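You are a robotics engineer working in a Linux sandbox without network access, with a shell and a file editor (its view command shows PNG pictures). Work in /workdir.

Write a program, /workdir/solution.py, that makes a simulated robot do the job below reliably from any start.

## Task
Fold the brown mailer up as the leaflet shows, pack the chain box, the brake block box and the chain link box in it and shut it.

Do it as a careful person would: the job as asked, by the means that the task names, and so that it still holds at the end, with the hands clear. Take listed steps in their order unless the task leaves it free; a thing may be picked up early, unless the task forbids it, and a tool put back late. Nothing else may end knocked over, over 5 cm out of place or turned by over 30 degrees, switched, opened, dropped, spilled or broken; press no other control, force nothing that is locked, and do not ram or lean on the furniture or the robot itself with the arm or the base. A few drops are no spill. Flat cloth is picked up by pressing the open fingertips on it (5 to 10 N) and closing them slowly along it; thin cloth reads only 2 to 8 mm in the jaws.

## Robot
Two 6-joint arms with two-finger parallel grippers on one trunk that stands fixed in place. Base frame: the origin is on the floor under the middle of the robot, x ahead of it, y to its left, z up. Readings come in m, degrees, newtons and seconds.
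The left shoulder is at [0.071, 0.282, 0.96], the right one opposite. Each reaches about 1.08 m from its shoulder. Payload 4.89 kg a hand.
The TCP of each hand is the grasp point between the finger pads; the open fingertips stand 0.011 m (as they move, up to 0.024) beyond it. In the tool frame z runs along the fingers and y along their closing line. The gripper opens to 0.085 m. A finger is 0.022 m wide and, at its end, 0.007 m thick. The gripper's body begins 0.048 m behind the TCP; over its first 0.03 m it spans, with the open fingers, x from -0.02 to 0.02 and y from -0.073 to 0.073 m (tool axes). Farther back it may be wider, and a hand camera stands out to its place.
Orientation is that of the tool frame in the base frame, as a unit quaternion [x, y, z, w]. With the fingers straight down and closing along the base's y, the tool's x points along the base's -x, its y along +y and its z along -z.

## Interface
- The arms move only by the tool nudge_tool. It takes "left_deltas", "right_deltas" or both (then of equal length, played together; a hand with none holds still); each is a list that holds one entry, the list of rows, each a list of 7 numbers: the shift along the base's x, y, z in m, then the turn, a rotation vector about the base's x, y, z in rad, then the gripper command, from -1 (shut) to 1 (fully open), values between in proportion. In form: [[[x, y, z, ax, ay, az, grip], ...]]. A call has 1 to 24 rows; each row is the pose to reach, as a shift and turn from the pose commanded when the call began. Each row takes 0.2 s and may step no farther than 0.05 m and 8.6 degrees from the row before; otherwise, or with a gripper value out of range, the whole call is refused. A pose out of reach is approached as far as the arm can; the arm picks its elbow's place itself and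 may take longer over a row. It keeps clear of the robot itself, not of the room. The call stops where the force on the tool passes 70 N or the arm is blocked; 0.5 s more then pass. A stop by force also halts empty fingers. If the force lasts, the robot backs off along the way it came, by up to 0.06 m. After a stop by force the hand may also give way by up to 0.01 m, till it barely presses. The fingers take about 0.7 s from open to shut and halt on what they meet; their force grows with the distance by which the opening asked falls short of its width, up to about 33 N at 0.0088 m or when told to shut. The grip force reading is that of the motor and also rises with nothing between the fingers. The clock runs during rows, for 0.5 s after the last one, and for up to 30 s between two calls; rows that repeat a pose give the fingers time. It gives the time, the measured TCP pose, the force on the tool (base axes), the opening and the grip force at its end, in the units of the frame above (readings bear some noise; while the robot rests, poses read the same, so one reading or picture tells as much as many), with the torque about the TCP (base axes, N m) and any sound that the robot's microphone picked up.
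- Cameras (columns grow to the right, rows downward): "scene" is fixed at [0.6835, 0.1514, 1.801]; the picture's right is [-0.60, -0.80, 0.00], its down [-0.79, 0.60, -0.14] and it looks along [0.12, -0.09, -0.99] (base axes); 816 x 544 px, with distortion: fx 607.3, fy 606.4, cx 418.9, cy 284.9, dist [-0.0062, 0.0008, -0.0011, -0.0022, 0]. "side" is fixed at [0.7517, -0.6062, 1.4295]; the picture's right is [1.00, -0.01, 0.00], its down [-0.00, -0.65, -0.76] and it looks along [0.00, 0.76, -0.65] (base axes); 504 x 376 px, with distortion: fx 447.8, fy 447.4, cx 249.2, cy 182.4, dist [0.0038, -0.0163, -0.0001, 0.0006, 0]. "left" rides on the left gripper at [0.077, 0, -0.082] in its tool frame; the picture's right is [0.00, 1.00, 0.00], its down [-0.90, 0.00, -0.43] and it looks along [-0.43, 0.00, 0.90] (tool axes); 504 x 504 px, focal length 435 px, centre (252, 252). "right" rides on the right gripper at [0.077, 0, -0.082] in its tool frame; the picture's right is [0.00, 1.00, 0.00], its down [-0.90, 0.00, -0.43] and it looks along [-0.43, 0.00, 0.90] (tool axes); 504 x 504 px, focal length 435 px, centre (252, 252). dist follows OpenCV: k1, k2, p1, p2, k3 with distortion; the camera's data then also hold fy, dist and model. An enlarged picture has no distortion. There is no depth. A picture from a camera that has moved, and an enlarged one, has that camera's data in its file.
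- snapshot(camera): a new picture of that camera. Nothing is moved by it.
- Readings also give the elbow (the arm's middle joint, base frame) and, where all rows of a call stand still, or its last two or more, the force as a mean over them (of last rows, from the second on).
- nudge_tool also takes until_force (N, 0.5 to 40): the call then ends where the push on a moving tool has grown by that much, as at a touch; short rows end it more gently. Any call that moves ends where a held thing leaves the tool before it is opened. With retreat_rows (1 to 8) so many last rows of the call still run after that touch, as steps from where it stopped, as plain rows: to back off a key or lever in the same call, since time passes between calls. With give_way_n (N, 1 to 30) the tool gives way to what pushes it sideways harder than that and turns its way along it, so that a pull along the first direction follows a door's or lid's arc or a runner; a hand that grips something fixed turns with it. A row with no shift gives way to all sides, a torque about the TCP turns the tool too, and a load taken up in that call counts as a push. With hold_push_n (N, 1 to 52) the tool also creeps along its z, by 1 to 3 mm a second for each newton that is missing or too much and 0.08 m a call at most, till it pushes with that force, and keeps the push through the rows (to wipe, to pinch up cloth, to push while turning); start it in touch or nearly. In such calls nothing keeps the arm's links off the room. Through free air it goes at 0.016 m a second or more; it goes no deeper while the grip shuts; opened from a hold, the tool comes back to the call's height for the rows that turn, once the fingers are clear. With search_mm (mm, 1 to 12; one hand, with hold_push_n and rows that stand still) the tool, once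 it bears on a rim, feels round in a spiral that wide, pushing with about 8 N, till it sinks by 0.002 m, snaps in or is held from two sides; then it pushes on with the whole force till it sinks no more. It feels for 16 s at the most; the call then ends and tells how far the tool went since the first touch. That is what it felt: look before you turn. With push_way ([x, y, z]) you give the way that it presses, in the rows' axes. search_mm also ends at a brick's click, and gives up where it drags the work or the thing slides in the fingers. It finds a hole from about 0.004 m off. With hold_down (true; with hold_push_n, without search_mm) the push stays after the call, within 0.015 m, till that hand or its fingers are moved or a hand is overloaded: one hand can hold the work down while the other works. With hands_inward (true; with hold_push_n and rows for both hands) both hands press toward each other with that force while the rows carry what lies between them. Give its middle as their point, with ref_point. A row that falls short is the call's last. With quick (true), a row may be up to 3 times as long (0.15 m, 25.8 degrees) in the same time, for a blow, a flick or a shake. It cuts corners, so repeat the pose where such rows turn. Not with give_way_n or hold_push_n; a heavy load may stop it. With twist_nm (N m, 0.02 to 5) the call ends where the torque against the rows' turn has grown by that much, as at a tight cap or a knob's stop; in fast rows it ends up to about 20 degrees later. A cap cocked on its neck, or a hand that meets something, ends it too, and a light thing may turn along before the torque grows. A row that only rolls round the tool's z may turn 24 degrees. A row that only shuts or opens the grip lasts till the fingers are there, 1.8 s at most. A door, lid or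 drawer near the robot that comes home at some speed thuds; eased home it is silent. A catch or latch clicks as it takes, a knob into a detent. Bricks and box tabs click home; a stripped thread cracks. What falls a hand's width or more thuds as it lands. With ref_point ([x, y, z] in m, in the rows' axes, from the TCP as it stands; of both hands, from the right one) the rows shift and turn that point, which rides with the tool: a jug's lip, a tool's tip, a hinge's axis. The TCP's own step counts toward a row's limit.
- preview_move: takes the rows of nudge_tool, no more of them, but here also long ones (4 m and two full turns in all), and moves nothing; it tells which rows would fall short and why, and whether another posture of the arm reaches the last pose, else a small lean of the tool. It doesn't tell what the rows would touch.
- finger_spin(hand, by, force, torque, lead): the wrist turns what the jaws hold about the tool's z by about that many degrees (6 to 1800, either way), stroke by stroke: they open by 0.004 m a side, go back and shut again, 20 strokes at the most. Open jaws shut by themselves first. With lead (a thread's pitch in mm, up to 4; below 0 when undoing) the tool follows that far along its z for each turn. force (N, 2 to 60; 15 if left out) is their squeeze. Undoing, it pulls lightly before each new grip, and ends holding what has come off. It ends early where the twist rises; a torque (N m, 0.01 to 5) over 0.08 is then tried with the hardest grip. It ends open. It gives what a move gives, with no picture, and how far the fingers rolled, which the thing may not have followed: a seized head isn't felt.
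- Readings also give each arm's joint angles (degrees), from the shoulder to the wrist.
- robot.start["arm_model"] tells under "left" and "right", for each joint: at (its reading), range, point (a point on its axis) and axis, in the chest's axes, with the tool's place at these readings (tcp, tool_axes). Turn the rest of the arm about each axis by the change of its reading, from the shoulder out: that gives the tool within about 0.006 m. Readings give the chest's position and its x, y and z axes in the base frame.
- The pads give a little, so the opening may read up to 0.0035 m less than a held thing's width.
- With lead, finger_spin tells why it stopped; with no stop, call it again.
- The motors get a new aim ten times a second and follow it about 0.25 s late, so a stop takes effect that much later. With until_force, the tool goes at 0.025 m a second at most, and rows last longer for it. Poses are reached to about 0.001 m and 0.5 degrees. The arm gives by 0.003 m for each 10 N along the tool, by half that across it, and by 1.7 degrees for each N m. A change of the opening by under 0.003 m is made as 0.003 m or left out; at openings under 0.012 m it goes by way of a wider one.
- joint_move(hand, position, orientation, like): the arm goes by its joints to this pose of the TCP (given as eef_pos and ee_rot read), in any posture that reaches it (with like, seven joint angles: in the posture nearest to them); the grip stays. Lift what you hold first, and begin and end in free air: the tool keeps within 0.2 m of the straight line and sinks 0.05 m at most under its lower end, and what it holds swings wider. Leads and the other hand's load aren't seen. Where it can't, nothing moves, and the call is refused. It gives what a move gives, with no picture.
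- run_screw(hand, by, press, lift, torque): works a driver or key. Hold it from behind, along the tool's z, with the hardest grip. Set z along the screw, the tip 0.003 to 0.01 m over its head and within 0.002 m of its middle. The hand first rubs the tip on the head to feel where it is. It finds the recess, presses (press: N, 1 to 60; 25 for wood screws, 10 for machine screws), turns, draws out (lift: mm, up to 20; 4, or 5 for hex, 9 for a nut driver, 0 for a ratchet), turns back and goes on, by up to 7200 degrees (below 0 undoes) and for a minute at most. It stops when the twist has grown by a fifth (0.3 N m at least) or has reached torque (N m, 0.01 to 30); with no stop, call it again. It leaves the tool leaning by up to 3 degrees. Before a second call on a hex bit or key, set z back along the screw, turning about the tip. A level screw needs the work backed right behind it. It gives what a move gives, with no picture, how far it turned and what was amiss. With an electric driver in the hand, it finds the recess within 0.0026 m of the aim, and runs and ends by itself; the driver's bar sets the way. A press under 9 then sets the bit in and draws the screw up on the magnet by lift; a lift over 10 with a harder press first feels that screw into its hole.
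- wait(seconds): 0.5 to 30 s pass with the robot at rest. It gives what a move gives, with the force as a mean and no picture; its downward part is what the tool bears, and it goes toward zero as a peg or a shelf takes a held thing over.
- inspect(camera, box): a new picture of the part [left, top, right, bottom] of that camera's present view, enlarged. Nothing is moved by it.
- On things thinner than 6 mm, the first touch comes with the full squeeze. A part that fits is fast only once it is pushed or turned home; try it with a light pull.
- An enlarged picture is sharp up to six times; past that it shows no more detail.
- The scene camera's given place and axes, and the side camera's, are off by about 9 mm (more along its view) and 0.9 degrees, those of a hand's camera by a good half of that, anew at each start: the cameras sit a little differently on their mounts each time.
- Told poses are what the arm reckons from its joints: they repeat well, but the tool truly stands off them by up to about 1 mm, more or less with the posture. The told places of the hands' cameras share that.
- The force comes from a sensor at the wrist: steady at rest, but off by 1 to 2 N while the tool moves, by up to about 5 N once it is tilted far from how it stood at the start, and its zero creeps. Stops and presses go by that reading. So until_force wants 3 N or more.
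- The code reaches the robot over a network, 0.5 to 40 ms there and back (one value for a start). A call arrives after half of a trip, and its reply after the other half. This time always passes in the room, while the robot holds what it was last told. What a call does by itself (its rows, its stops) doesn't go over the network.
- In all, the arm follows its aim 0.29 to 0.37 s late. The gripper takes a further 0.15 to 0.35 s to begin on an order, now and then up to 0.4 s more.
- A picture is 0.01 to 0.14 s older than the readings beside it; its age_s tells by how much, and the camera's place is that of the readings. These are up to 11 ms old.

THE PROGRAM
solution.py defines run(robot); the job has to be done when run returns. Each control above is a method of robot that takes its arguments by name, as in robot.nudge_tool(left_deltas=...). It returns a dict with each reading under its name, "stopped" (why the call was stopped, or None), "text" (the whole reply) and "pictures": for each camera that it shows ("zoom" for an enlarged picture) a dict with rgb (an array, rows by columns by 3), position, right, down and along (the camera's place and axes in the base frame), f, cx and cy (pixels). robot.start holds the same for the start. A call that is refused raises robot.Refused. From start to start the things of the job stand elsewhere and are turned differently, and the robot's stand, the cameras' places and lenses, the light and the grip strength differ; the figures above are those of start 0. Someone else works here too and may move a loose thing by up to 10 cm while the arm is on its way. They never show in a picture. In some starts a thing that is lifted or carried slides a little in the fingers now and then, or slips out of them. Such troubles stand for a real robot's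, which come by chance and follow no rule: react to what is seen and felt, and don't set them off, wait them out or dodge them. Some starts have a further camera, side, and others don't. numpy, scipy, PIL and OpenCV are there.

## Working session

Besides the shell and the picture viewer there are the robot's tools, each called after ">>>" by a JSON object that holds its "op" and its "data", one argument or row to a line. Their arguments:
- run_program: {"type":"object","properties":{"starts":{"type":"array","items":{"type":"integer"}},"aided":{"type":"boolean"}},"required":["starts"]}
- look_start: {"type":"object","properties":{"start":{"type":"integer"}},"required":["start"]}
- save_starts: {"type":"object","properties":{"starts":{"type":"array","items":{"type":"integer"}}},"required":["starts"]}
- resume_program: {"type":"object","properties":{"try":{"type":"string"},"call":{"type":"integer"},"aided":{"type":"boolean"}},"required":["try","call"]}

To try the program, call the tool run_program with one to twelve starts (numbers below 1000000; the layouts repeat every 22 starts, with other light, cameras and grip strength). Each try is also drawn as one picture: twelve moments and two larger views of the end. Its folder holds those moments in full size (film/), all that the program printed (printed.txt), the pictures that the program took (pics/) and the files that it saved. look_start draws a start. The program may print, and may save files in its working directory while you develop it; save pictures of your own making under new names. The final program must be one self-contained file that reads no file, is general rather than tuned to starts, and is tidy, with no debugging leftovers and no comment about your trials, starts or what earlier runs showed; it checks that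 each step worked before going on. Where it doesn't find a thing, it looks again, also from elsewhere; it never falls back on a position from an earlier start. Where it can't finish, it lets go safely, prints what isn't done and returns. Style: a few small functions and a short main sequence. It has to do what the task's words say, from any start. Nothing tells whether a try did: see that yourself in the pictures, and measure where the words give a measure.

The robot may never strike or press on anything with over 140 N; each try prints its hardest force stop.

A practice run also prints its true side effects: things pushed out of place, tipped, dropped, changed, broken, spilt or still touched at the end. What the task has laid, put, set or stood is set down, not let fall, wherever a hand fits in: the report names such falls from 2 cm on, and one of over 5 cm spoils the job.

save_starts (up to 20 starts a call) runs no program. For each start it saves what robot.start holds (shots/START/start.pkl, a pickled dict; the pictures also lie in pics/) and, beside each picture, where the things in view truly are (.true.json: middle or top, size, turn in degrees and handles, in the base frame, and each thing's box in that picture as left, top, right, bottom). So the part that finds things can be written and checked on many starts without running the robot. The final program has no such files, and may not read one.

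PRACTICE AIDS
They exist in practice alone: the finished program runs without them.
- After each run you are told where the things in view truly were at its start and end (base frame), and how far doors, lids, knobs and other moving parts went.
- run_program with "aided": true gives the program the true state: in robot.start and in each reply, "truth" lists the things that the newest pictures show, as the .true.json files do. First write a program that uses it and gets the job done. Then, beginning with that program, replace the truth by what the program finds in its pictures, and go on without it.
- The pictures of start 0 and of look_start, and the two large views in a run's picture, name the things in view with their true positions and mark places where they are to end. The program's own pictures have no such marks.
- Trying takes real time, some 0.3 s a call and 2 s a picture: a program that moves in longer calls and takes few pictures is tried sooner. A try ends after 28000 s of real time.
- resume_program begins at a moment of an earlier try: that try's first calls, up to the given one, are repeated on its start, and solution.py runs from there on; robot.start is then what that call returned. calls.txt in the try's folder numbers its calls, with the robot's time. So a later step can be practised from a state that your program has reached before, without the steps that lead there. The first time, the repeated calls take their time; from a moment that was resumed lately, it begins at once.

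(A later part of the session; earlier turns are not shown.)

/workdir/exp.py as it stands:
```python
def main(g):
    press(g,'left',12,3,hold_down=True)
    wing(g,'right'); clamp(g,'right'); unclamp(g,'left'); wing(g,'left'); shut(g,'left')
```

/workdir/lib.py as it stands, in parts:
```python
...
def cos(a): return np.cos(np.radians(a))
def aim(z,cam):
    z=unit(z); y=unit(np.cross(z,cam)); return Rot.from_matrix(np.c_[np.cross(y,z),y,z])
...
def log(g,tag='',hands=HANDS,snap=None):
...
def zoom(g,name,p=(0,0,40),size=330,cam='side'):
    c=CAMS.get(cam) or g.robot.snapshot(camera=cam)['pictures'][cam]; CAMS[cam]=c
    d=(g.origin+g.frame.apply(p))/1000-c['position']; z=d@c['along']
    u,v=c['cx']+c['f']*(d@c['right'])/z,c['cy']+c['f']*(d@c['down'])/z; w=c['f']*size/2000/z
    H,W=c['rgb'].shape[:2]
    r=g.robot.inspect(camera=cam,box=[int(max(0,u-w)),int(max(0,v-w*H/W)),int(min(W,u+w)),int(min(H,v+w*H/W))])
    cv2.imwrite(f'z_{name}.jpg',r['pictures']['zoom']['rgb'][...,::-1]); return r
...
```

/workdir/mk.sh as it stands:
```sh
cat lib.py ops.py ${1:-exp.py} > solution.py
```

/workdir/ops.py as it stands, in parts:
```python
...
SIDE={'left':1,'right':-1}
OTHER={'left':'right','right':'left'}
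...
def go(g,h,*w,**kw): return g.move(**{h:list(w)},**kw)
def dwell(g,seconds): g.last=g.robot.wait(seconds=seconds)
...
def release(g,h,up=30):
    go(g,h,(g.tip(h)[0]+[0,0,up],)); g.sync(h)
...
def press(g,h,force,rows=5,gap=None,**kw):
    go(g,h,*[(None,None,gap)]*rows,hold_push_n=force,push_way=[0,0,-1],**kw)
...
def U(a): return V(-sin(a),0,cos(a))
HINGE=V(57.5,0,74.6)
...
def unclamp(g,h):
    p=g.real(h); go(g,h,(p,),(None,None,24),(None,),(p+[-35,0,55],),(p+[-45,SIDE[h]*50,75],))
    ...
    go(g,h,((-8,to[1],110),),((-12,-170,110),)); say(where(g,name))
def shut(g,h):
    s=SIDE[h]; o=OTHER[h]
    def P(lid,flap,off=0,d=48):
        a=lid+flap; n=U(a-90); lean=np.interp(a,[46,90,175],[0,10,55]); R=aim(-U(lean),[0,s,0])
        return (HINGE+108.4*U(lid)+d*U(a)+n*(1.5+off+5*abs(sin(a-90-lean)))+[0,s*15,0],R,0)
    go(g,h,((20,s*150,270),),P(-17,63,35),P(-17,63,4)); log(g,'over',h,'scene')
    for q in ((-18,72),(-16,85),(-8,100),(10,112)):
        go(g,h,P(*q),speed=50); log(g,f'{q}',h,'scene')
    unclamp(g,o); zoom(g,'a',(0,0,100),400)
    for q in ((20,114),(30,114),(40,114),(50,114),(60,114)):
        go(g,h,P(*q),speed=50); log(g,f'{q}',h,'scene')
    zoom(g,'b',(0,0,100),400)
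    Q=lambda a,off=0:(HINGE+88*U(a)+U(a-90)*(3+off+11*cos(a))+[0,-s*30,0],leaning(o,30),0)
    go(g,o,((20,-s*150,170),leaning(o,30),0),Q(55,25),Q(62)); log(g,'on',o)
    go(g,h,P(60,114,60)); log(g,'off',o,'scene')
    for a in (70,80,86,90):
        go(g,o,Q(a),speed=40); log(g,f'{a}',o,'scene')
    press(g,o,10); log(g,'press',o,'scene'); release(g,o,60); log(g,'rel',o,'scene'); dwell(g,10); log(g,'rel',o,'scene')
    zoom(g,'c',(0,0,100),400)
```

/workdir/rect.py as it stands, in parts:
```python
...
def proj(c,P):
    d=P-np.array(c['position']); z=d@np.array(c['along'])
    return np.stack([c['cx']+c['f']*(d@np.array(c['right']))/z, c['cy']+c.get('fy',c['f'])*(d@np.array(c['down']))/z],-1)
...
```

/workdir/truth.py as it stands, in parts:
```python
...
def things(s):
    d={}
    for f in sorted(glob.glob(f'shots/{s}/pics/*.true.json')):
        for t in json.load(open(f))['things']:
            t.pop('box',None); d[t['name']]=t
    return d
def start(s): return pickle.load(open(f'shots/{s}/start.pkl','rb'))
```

View /workdir/tmp/m.jpg

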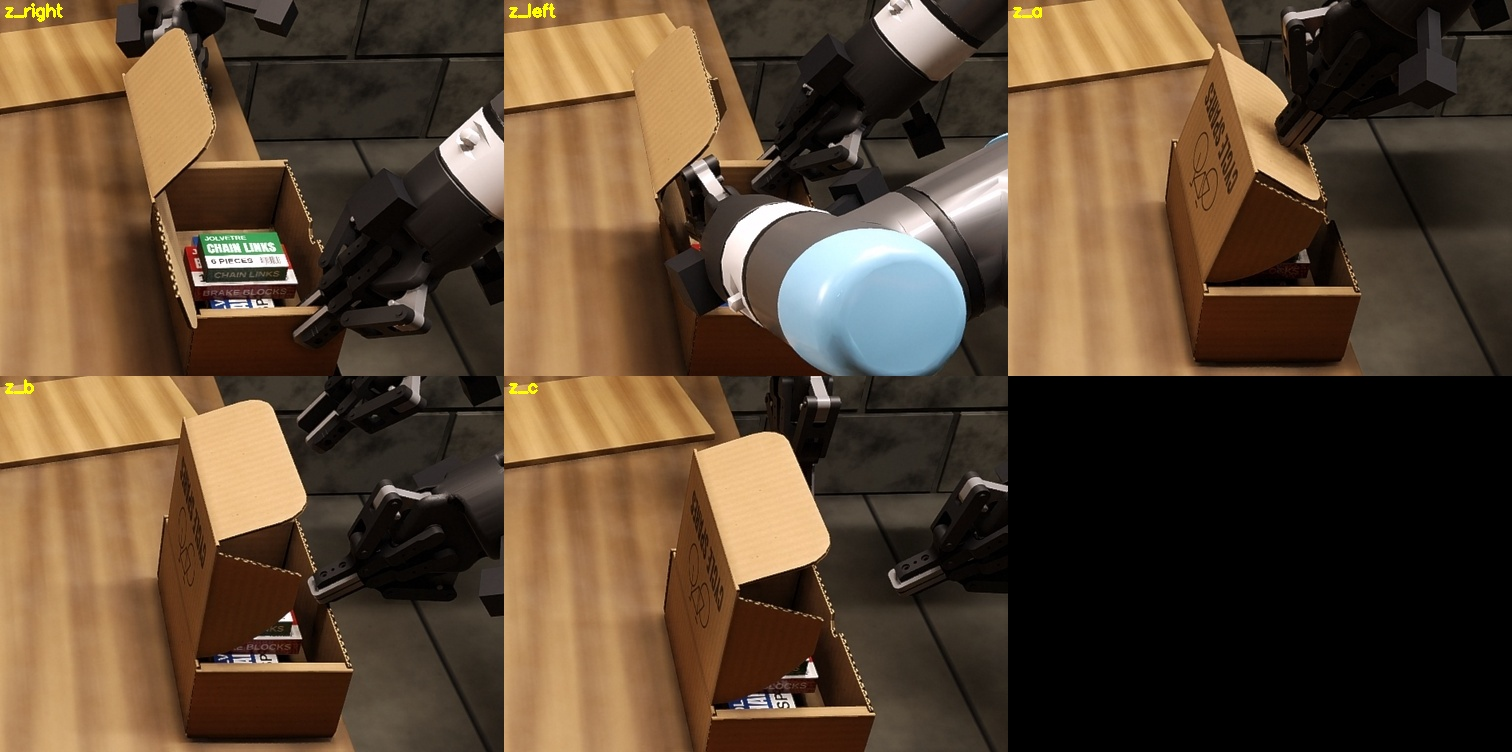

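```bash
cd /workdir && python3 - <<'E'
s=open('ops.py').read()
i=s.index('def shut(')
s=s[:i]+'''def shut(g,h):
    s=SIDE[h]; o=OTHER[h]
    def P(lid,flap,off=0,slack=0,d=43):
        a=lid+flap; lean=np.clip(a-146,0,25); R=aim(-U(lean),[0,s,0]); c=U(lean-90); n=U(lid-90)
        F=108.4*U(lid)+d*U(a)+U(a-90)*(1.5+off+7*max(0,cos(a)))
        gap=min(85,(1.5-F@n)/(c@n)+slack)
        return (HINGE+F+c*gap/2+[0,s*15,0],R,gap)
    def Q(lid,lean,r=66,gap=85):
        return (HINGE+r*U(lid)+1.5*U(lid-90)-U(lean-90)*gap/2+[0,s*15,0],aim(-U(lean),[0,s,0]),gap)
    go(g,h,((20,s*150,270),),P(-17,63,35,50),P(-17,63,4,50)); log(g,'over',h,'scene')
    unclamp(g,o); go(g,o,((-70,-s*220,130),))
    for q in ((-18,72,0,50),(-16,85,0,50),(-8,100,0,40),(5,112,0,25),(8,112,0,0)):
        go(g,h,P(*q),speed=40); log(g,f'{q}',h,'scene')
    zoom(g,'a',(0,0,100),400)
    for q in ((20,113),(30,113),(40,113),(50,113),(57,113),(64,110)):
        go(g,h,P(*q),speed=40); log(g,f'{q}',h,'scene')
    zoom(g,'b',(0,0,100),400)
    for q in ((64,25),(72,18),(80,10),(86,4),(91,0)):
        go(g,h,Q(*q),speed=20); log(g,f'{q}',h,'scene')
    zoom(g,'c',(0,0,100),400)
    release(g,h,60); log(g,'rel',h,'scene'); dwell(g,10); log(g,'rel',h,'scene')
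    zoom(g,'d',(0,0,100),400)
'''
open('ops.py','w').write(s)
open('exp.py','w').write('''def main(g):
    press(g,'right',12,3,hold_down=True)
    shut(g,'left')
''')
E
sh mk.sh
```

```text
(no output)
```

>>> {"op": "resume_program", "data": {
  "try": "058_start12",
  "call": 224,
  "aided": true
}}

```text
start 12: the program ran to its end; ended at 505 s after 47 calls; force stops 0; side effects: none; picture: runs/059_start12/film.png
truly, at the start (base frame, m): brown mailer middle [0.752, 0.211, 0.741], turned -90.0 degrees; chain box middle [0.687, -0.18, 0.758], turned 104.0 degrees; brown mailer inside top [0.756, 0.211, 0.743], turned -90.0 degrees; brake block box middle [0.772, -0.157, 0.758], turned 99.0 degrees; chain link box middle [0.857, -0.148, 0.757], turned 106.0 degrees; brown mailer left front ear middle [0.661, 0.326, 0.741], turned to -0.0 degrees (shut 90.0, open 0.0); brown mailer front wall middle [0.66, 0.211, 0.741], turned to 0.0 degrees (shut 90.0, open 0.0); brown mailer left outer wall middle [0.752, 0.341, 0.741], turned to -0.0 degrees (shut 90.0, open 0.0); brown mailer left wall top middle [0.752, 0.381, 0.741], turned to 0.0 degrees (shut 90.0, open 0.0); order board middle [0.773, -0.162, 0.744], turned 102.0 degrees; brown mailer left inner wall middle [0.752, 0.42, 0.741], turned to 0.0 degrees (shut 90.0, open 0.0); brown mailer right front ear middle [0.661, 0.096, 0.741], turned to -0.0 degrees (shut 90.0, open 0.0); brown mailer left back ear middle [0.844, 0.327, 0.741], turned to 0.0 degrees (shut 90.0, open 0.0); brown mailer back wall middle [0.846, 0.212, 0.741], turned to -0.0 degrees (shut 90.0, open 0.0); brown mailer right outer wall middle [0.753, 0.081, 0.741], turned to -0.0 degrees (shut 90.0,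 open 0.0); brown mailer right inner wall middle [0.753, 0.002, 0.741], turned to 0.0 degrees (shut 90.0, open 0.0)
truly, at the end (base frame, m): brown mailer middle [0.664, 0.212, 0.741], turned -91.0 degrees; chain box middle [0.667, 0.212, 0.752], turned -91.0 degrees; brake block box middle [0.664, 0.211, 0.77], turned 179.0 degrees; brown mailer lid middle [0.664, 0.212, 0.815], turned to 88.5 degrees (shut 90.0, open 0.0); brown mailer tuck flap middle [0.61, 0.213, 0.782], turned to 91.2 degrees (shut 90.0, open 0.0); brown mailer front wall middle [0.607, 0.213, 0.778], turned to 89.3 degrees (shut 90.0, open 0.0); brown mailer left wall top middle [0.666, 0.302, 0.814], turned to 91.4 degrees (shut 90.0, open 0.0); brown mailer left lid wing middle [0.666, 0.292, 0.788], turned to 93.6 degrees (shut 90.0, open 0.0); brown mailer left front ear middle [0.634, 0.302, 0.777], turned to 89.5 degrees (shut 90.0, open 0.0); brown mailer right wall top middle [0.663, 0.122, 0.814], turned to 90.6 degrees (shut 90.0, open 0.0); brown mailer left inner wall middle [0.666, 0.298, 0.778], turned to 88.1 degrees (shut 90.0, open 0.0); brown mailer left outer wall middle [0.666, 0.305, 0.778], turned to 89.6 degrees (shut 90.0, open 0.0); brown mailer right lid wing middle [0.663, 0.132, 0.788], turned to 93.9 degrees (shut 90.0, open 0.0); brown mailer back wall middle [0.72, 0.211, 0.778], turned to 91.0 degrees (shut 90.0, open 0.0); brown mailer right inner wall middle [0.663, 0.125, 0.778], turned to 88.8 degrees (shut 90.0, open 0.0); brown mailer right outer wall middle [0.663, 0.118, 0.778], turned to 89.6 degrees (shut 90.0, open 0.0)
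truly, parts that move: brown mailer left front ear turns from 90 (shut) to 0 (open) degrees: -0 at the start, -0 to 89.8 on the way, 89.5 at the end; brown mailer front wall turns from 90 (shut) to 0 (open) degrees: 0 at the start, 0 to 90.1 on the way, 89.3 at the end; brown mailer left outer wall turns from 90 (shut) to 0 (open) degrees: -0 at the start, -0 to 90.2 on the way, 89.6 at the end; brown mailer left wall top turns from 90 (shut) to 0 (open) degrees: 0 at the start, 0 to 92.8 on the way, 91.4 at the end; brown mailer left inner wall turns from 90 (shut) to 0 (open) degrees: 0 at the start, 0 to 88.1 on the way, 88.1 at the end; brown mailer right front ear turns from 90 (shut) to 0 (open) degrees: -0 at the start, -0 to -0 on the way, -0 at the end; brown mailer left back ear turns from 90 (shut) to 0 (open) degrees: 0 at the start, 0 to 0 on the way, 0 at the end; brown mailer back wall turns from 90 (shut) to 0 (open) degrees: -0 at the start, -0 to 91.1 on the way, 91 at the end
```

```bash
cd /workdir && ./L; ./M
```

```text
== /workdir/runs/059_start12
start@460 L(43,201,155) F(3,0,1) R(-26,-89,51) F(0,-1,12) o9.7 M=0,0,1y-1t0 bw=89 fw=89 l=-17 lfe=90 liw=88 llw=95 lwt=91 riw=89 rlw=94 row=90 rwt=92
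over@466 l=-16 tf=58
(-18, 72, 0, 50)@472 M=-2,1,1y-1t0 l=-14 low=90 rwt=91 tf=65
(-16, 85, 0, 50)@473 L(92,15,198) F(0,0,1) o85.3 bw=90 l=-12 tf=80
(-8, 100, 0, 40)@474 L(73,15,183) F(1,0,1) o85.3 l=-6 tf=98
(5, 112, 0, 25)@476 L(43,15,166) F(0,2,2) o68.0 l=7 tf=112
(8, 112, 0, 0)@478 L(26,15,162) F(0,0,2) o42.5 l=10 llw=94 tf=114
(20, 113)@480 L(11,15,149) F(-1,0,3) o46.1 bw=91 l=19 tf=115
(30, 113)@482 L(1,15,136) F(0,1,3) o49.0 l=24 tf=116
(40, 113)@483 L(-7,15,125) F(-1,0,4) o50.0 l=33 tf=117
(50, 113)@484 L(-15,15,112) F(-1,0,2) o50.4 l=44 tf=118
(57, 113)@485 L(-20,15,103) F(-2,0,2) o50.4 l=52
(64, 110)@487 L(-21,15,93) F(-2,0,2) o56.2 l=58 tf=114
(64, 25)@489 L(-39,15,87) F(0,0,0) o85.3 M=-5,1,1y-1t0 tf=107
(72, 18)@490 L(-44,15,85) F(-1,0,2) o85.3 l=65 tf=106
(80, 10)@491 L(-48,15,81) F(-1,0,2) o85.3 l=75 tf=101
(86, 4)@492 L(-50,15,78) F(-1,1,2) o85.7 l=83 tf=96
(91, 0)@493 L(-50,15,76) F(0,1,3) o85.7 l=88 tf=91
rel@494 L(-50,15,134) F(0,0,-1) o85.3
rel@505 L(-50,15,135) F(0,0,-1) o85.3
```

View /workdir/tmp/m.jpg

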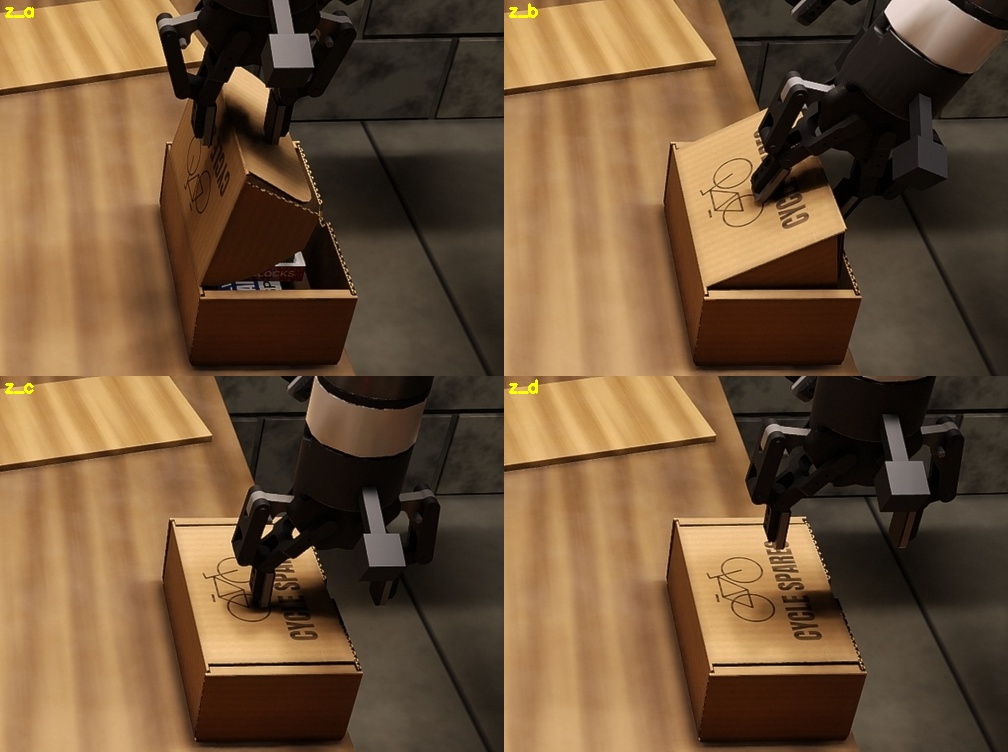

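```bash
cd /workdir; cp ops.py tmp/ops_059.py; cat runs/059_start12/printed.txt | head
```

```text
(no output)
```

```bash
cd /workdir && cat truth.py rect.py; python3 - <<'E'
import cv2,numpy as np
from truth import *
ims=[]
for s in range(0,40,2):
    st=start(s); im=st['pictures']['scene']['rgb'][...,::-1].copy()
    im=cv2.resize(im,(400,267),interpolation=cv2.INTER_AREA); cv2.putText(im,str(s),(4,16),0,.6,(0,255,255),2); ims.append(im)
cv2.imwrite('tmp/m.jpg',np.vstack([np.hstack(ims[i:i+4]) for i in range(0,20,4)]))
for s in range(0,40,3):
    st=start(s); c=st['pictures']['scene']; print(s,c['rgb'].shape,np.round(c['position'],2),np.round(c['along'],2),round(c['f']),list(st['pictures']),st['pictures']['left']['f'],st['pictures']['left']['rgb'].shape)
print({k:v for k,v in c.items() if k!='rgb'}); print({k:v for k,v in st['pictures']['left'].items() if k!='rgb'})
E
```

```text
import json,glob,pickle
def things(s):
    d={}
    for f in sorted(glob.glob(f'shots/{s}/pics/*.true.json')):
        for t in json.load(open(f))['things']:
            t.pop('box',None); d[t['name']]=t
    return d
def start(s): return pickle.load(open(f'shots/{s}/start.pkl','rb'))
import numpy as np, cv2, json
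def load(f):
    c=json.load(open(f.replace('.png','.json'))); c['bgr']=cv2.imread(f); return c
def proj(c,P):
    d=P-np.array(c['position']); z=d@np.array(c['along'])
    return np.stack([c['cx']+c['f']*(d@np.array(c['right']))/z, c['cy']+c.get('fy',c['f'])*(d@np.array(c['down']))/z],-1)
def rect(c,o,a,b,ar,br,s,grid=10):
    u=np.arange(ar[0],ar[1],1/s); v=np.arange(br[0],br[1],1/s)
    P=np.array(o)+u[None,:,None]*np.array(a)/1000+v[:,None,None]*np.array(b)/1000
    q=proj(c,P).astype(np.float32)
    im=cv2.remap(c['bgr'],q[...,0]-.5,q[...,1]-.5,cv2.INTER_LINEAR)
    im=(255*(im/255.)**0.6).astype(np.uint8)
    ov=im.copy()
    for x in range(int(np.ceil(ar[0]/grid))*grid,int(ar[1]),grid):
        X=int((x-ar[0])*s); cv2.line(ov,(X,0),(X,9999),(255,255,0),1); 
    for y in range(int(np.ceil(br[0]/grid))*grid,int(br[1]),grid):
        Y=int((y-br[0])*s); cv2.line(ov,(0,Y),(9999,Y),(255,255,0),1)
    im=cv2.addWeighted(im,.75,ov,.25,0)
    for x in range(int(np.ceil(ar[0]/grid))*grid,int(ar[1]),grid):
        if x%(2*grid)==0: cv2.putText(im,str(x),(int((x-ar[0])*s),12),0,.4,(0,0,255),1)
    for y in range(int(np.ceil(br[0]/grid))*grid,int(br[1]),grid):
        if y%(2*grid)==0: cv2.putText(im,str(y),(0,int((y-br[0])*s)),0,.4,(0,0,255),1)
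    return im
0 (544, 816, 3) [0.68 0.15 1.8 ] [ 0.12 -0.09 -0.99] 607 ['scene', 'right', 'left', 'side'] 435.1 (504, 504, 3)
3 (544, 816, 3) [0.69 0.12 1.86] [ 0.07 -0.05 -1.  ] 626 ['scene', 'right', 'left', 'side'] 435.1 (504, 504, 3)
6 (544, 816, 3) [ 0.66 -0.1   1.78] [ 0.11  0.22 -0.97] 482 ['scene', 'right', 'left', 'side'] 435.1 (504, 504, 3)
9 (544, 816, 3) [ 0.75 -0.19  1.82] [ 0.04  0.19 -0.98] 494 ['scene', 'right', 'left', 'side'] 435.1 (504, 504, 3)
12 (544, 816, 3) [0.57 0.04 1.8 ] [ 0.22  0.07 -0.97] 476 ['scene', 'right', 'left', 'side'] 435.1 (504, 504, 3)
15 (544, 816, 3) [ 0.63 -0.27  1.75] [ 0.14  0.28 -0.95] 473 ['scene', 'right', 'left', 'side'] 435.1 (504, 504, 3)
18 (544, 816, 3) [0.65 0.11 1.78] [ 0.22 -0.03 -0.97] 706 ['scene', 'right', 'left', 'side'] 435.1 (504, 504, 3)
21 (544, 816, 3) [ 0.44 -0.21  2.08] [ 0.26  0.27 -0.93] 750 ['scene', 'right', 'left', 'side'] 435.1 (504, 504, 3)
24 (544, 816, 3) [ 0.57 -0.02  1.79] [ 0.26  0.15 -0.95] 593 ['scene', 'right', 'left', 'side'] 435.1 (504, 504, 3)
27 (544, 816, 3) [0.62 0.31 1.83] [ 0.18 -0.13 -0.98] 637 ['scene', 'right', 'left', 'side'] 435.1 (504, 504, 3)
30 (544, 816, 3) [ 0.67 -0.07  1.77] [ 0.15  0.2  -0.97] 460 ['scene', 'right', 'left', 'side'] 435.1 (504, 504, 3)
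33 (544, 816, 3) [0.62 0.39 1.8 ] [ 0.19 -0.22 -0.96] 590 ['scene', 'right', 'left', 'side'] 435.1 (504, 504, 3)
36 (544, 816, 3) [ 0.58 -0.02  1.76] [ 0.32  0.1  -0.94] 589 ['scene', 'right', 'left', 'side'] 435.1 (504, 504, 3)
39 (544, 816, 3) [0.62 0.64 2.06] [ 0.17 -0.34 -0.92] 754 ['scene', 'right', 'left', 'side'] 435.1 (504, 504, 3)
{'position': array([0.6186, 0.6391, 2.0642]), 'right': array([-0.8992, -0.4376,  0.    ]), 'down': array([-0.4044,  0.8311, -0.3818]), 'along': array([ 0.167 , -0.3433, -0.9243]), 'f': 753.8, 'cx': 418.9, 'cy': 284.9, 'fy': 752.7, 'dist': array([-0.0062,  0.0008, -0.0011, -0.0022,  0.    ]), 'model': 'radial', 'age_s': 0.105}
{'position': array([0.5479, 0.3136, 1.0994]), 'right': array([7.e-04, 1.e+00, 2.e-04]), 'down': array([ 9.030e-01, -7.000e-04,  4.298e-01]), 'along': array([ 4.298e-01, -2.000e-04, -9.030e-01]), 'f': 435.1, 'cx': 252.0, 'cy': 252.0, 'age_s': 0.096}
```

View /workdir/tmp/m.jpg

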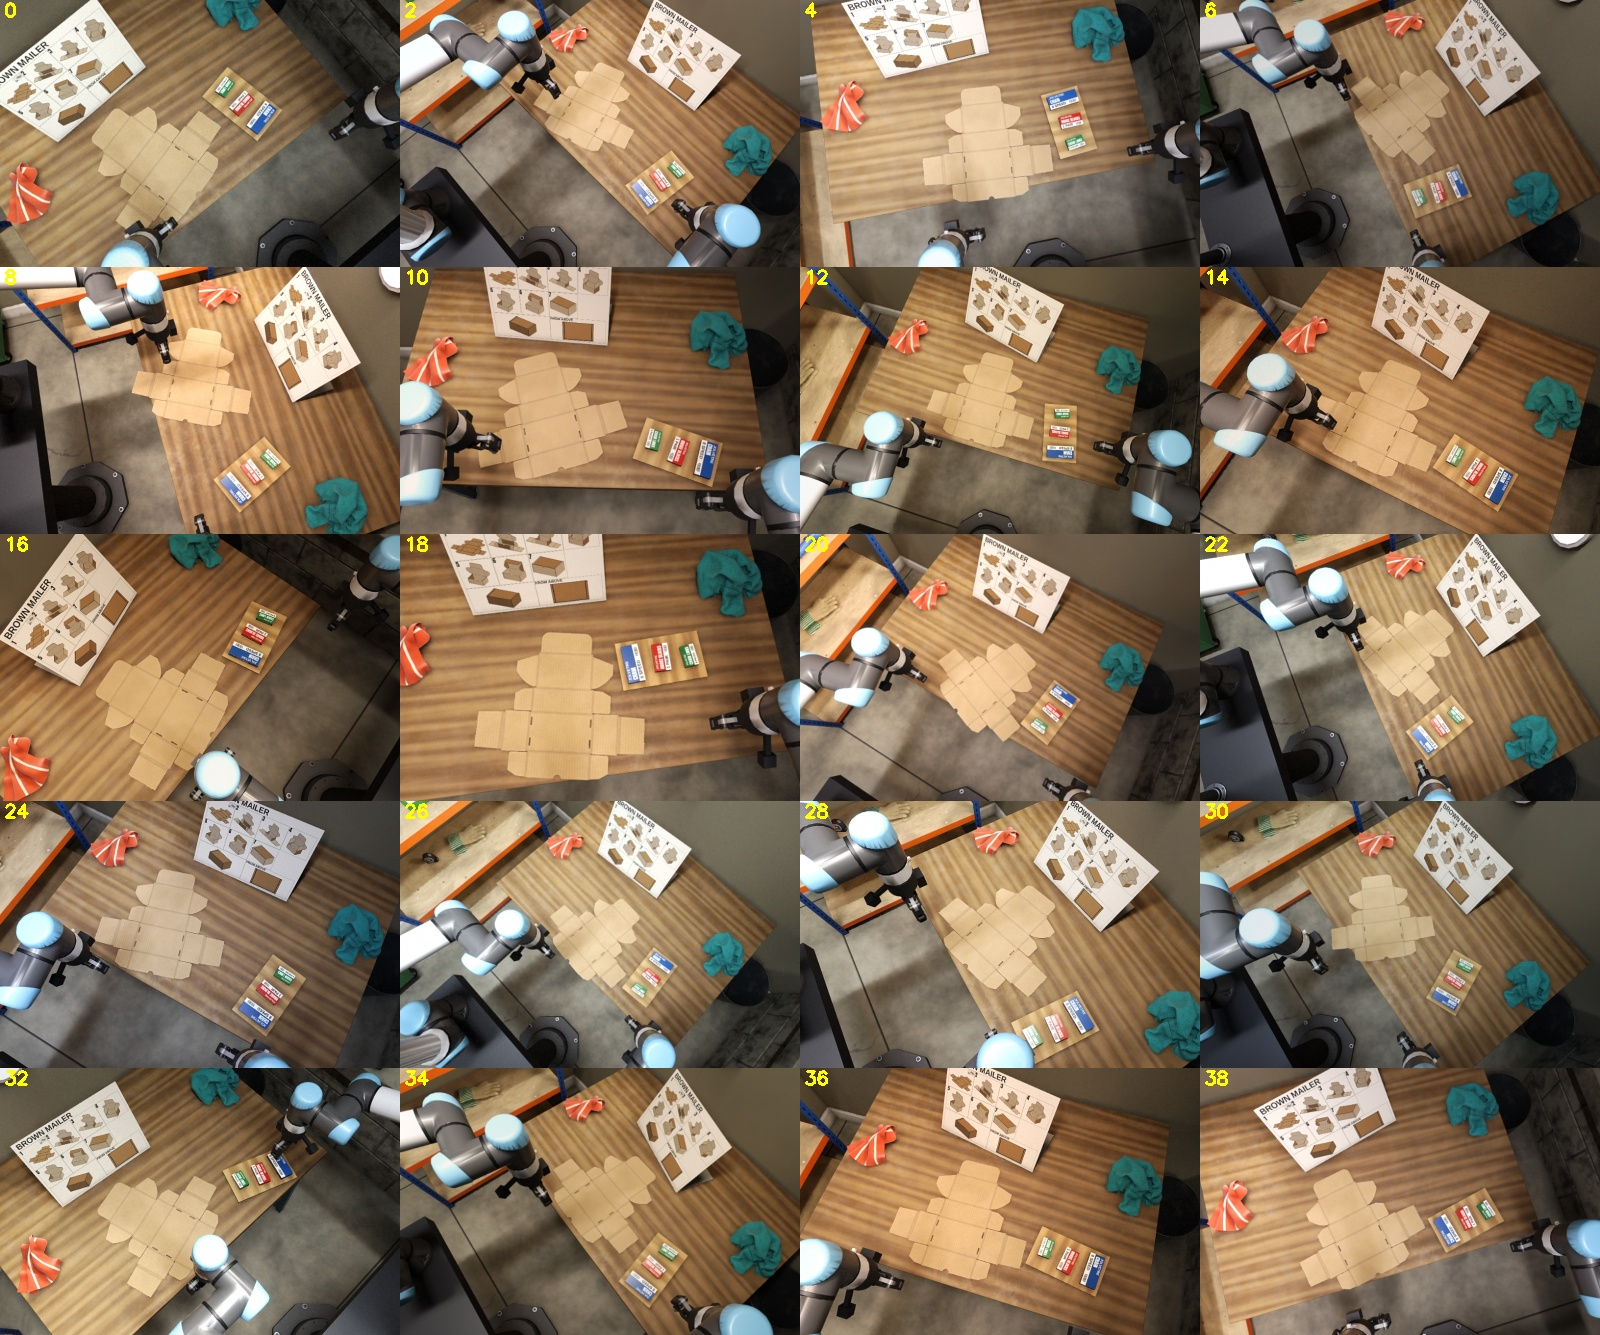

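```bash
cd /workdir && ls runs/059_start12/pics | tail -4; cat $(ls runs/059_start12/pics/*zoom*.json | head -1); python3 - <<'E'
from truth import *
import numpy as np
for s in (0,7,13):
    st=start(s)
    print({k:v for k,v in st.items() if 'eef' in k or 'rot' in k or 'chest' in k})
T=things(12)
for k,v in T.items(): print(v)
print(sorted(set(round(things(s)['brown mailer']['centre'][2],4) for s in range(40))))
E
nproc; free -g | head -2
```

```text
321_scene.json
321_scene.png
322_zoom.json
322_zoom.png
{"position": [0.8885, 0.8656, 1.392], "right": [-0.9996, 0.0267, 0.0], "down": [0.0163, 0.6084, -0.7935], "along": [-0.0212, -0.7932, -0.6086], "f": 1085.1, "cx": -1.9, "cy": 144.7, "age_s": 0.077}{'left_eef_pos': [0.65, 0.3336, 1.0279], 'left_ee_rot': [0.0, 1.0, 0.0, 0.0], 'right_eef_pos': [0.5779, -0.231, 1.0758], 'right_ee_rot': [0.001, 1.0, 0.0, -0.001], 'chest position': [0.0, 0.0001, 0.9599], 'chest axes': [[1.0, -0.0004, 0.0], [0.0004, 1.0, 0.0], [0.0, 0.0, 1.0]]}
{'left_eef_pos': [0.6531, 0.2513, 1.0586], 'left_ee_rot': [0.001, 1.0, -0.002, -0.001], 'right_eef_pos': [0.633, -0.2822, 1.0675], 'right_ee_rot': [0.001, 1.0, 0.0, 0.0], 'chest position': [0.0, -0.0, 0.96], 'chest axes': [[1.0, -0.0004, 0.0], [0.0004, 1.0, 0.0], [0.0, 0.0, 1.0]]}
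{'left_eef_pos': [0.5309, 0.3488, 0.9955], 'left_ee_rot': [0.0, 1.0, 0.0, 0.0], 'right_eef_pos': [0.579, -0.1414, 1.0241], 'right_ee_rot': [0.0, 1.0, 0.0, 0.0], 'chest position': [0.0, 0.0001, 0.96], 'chest axes': [[1.0, -0.0004, 0.0], [0.0004, 1.0, 0.0], [0.0, 0.0, 1.0]]}
{'name': 'brown mailer', 'centre': [0.752, 0.211, 0.741], 'size': [0.186, 0.113, 0.003], 'yaw': -90.0, 'tilt': 0, 'foot_top_z': [0.74, 0.743]}
{'name': 'chain box', 'centre': [0.687, -0.18, 0.758], 'size': [0.115, 0.052, 0.018], 'yaw': 104.0, 'tilt': 0, 'foot_top_z': [0.749, 0.767]}
{'name': 'brown mailer inside', 'top': [0.756, 0.211, 0.743], 'size': [0.142, 0.086], 'yaw': -90.0}
{'name': 'brake block box', 'centre': [0.772, -0.157, 0.758], 'size': [0.085, 0.048, 0.018], 'yaw': 99.0, 'tilt': 0, 'foot_top_z': [0.749, 0.767]}
{'name': 'chain link box', 'centre': [0.857, -0.148, 0.757], 'size': [0.066, 0.042, 0.017], 'yaw': 106.0, 'tilt': 0, 'foot_top_z': [0.749, 0.766]}
{'name': 'brown mailer left front ear', 'centre': [0.661, 0.326, 0.741], 'handles': [[0.664, 0.346, 0.741]], 'moves': 'turns', 'axis': [1.0, 0.0, 0.0], 'pivot': [0.658, 0.301, 0.741], 'now': -0.0, 'shut_open': [90.0, 0.0]}
{'name': 'brown mailer front wall', 'centre': [0.66, 0.211, 0.741], 'moves': 'turns', 'axis': [0.0, 1.0, 0.0], 'pivot': [0.696, 0.211, 0.741], 'now': 0.0, 'shut_open': [90.0, 0.0]}
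{'name': 'brown mailer left outer wall', 'centre': [0.752, 0.341, 0.741], 'moves': 'turns', 'axis': [1.0, 0.0, 0.0], 'pivot': [0.752, 0.305, 0.741], 'now': -0.0, 'shut_open': [90.0, 0.0]}
{'name': 'brown mailer left wall top', 'centre': [0.752, 0.381, 0.741], 'moves': 'turns', 'axis': [1.0, 0.0, 0.0], 'pivot': [0.752, 0.378, 0.741], 'now': 0.0, 'shut_open': [90.0, 0.0]}
{'name': 'order board', 'centre': [0.773, -0.162, 0.744], 'size': [0.15, 0.26, 0.009], 'yaw': 102.0, 'tilt': 0, 'foot_top_z': [0.74, 0.749]}
{'name': 'brown mailer left inner wall', 'centre': [0.752, 0.42, 0.741], 'handles': [[0.752, 0.449, 0.741]], 'moves': 'turns', 'axis': [1.0, 0.0, 0.0], 'pivot': [0.752, 0.384, 0.741], 'now': 0.0, 'shut_open': [90.0, 0.0]}
{'name': 'brown mailer right front ear', 'centre': [0.661, 0.096, 0.741], 'handles': [[0.665, 0.077, 0.741]], 'moves': 'turns', 'axis': [-1.0, 0.0, 0.0], 'pivot': [0.659, 0.121, 0.741], 'now': -0.0, 'shut_open': [90.0, 0.0]}
{'name': 'brown mailer left back ear', 'centre': [0.844, 0.327, 0.741], 'handles': [[0.84, 0.346, 0.741]], 'moves': 'turns', 'axis': [1.0, 0.0, 0.0], 'pivot': [0.846, 0.302, 0.741], 'now': 0.0, 'shut_open': [90.0, 0.0]}
{'name': 'brown mailer back wall', 'centre': [0.846, 0.212, 0.741], 'moves': 'turns', 'axis': [0.0, -1.0, 0.0], 'pivot': [0.809, 0.212, 0.741], 'now': -0.0, 'shut_open': [90.0, 0.0]}
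{'name': 'brown mailer right outer wall', 'centre': [0.753, 0.081, 0.741], 'moves': 'turns', 'axis': [-1.0, 0.0, 0.0], 'pivot': [0.753, 0.118, 0.741], 'now': -0.0, 'shut_open': [90.0, 0.0]}
{'name': 'brown mailer right inner wall', 'centre': [0.753, 0.002, 0.741], 'handles': [[0.753, -0.026, 0.741]], 'moves': 'turns', 'axis': [-1.0, 0.0, 0.0], 'pivot': [0.753, 0.038, 0.741], 'now': 0.0, 'shut_open': [90.0, 0.0]}
[0.741]
2
               total        used        free      shared  buff/cache   available
Mem:               3           0           3           0           0           3
```

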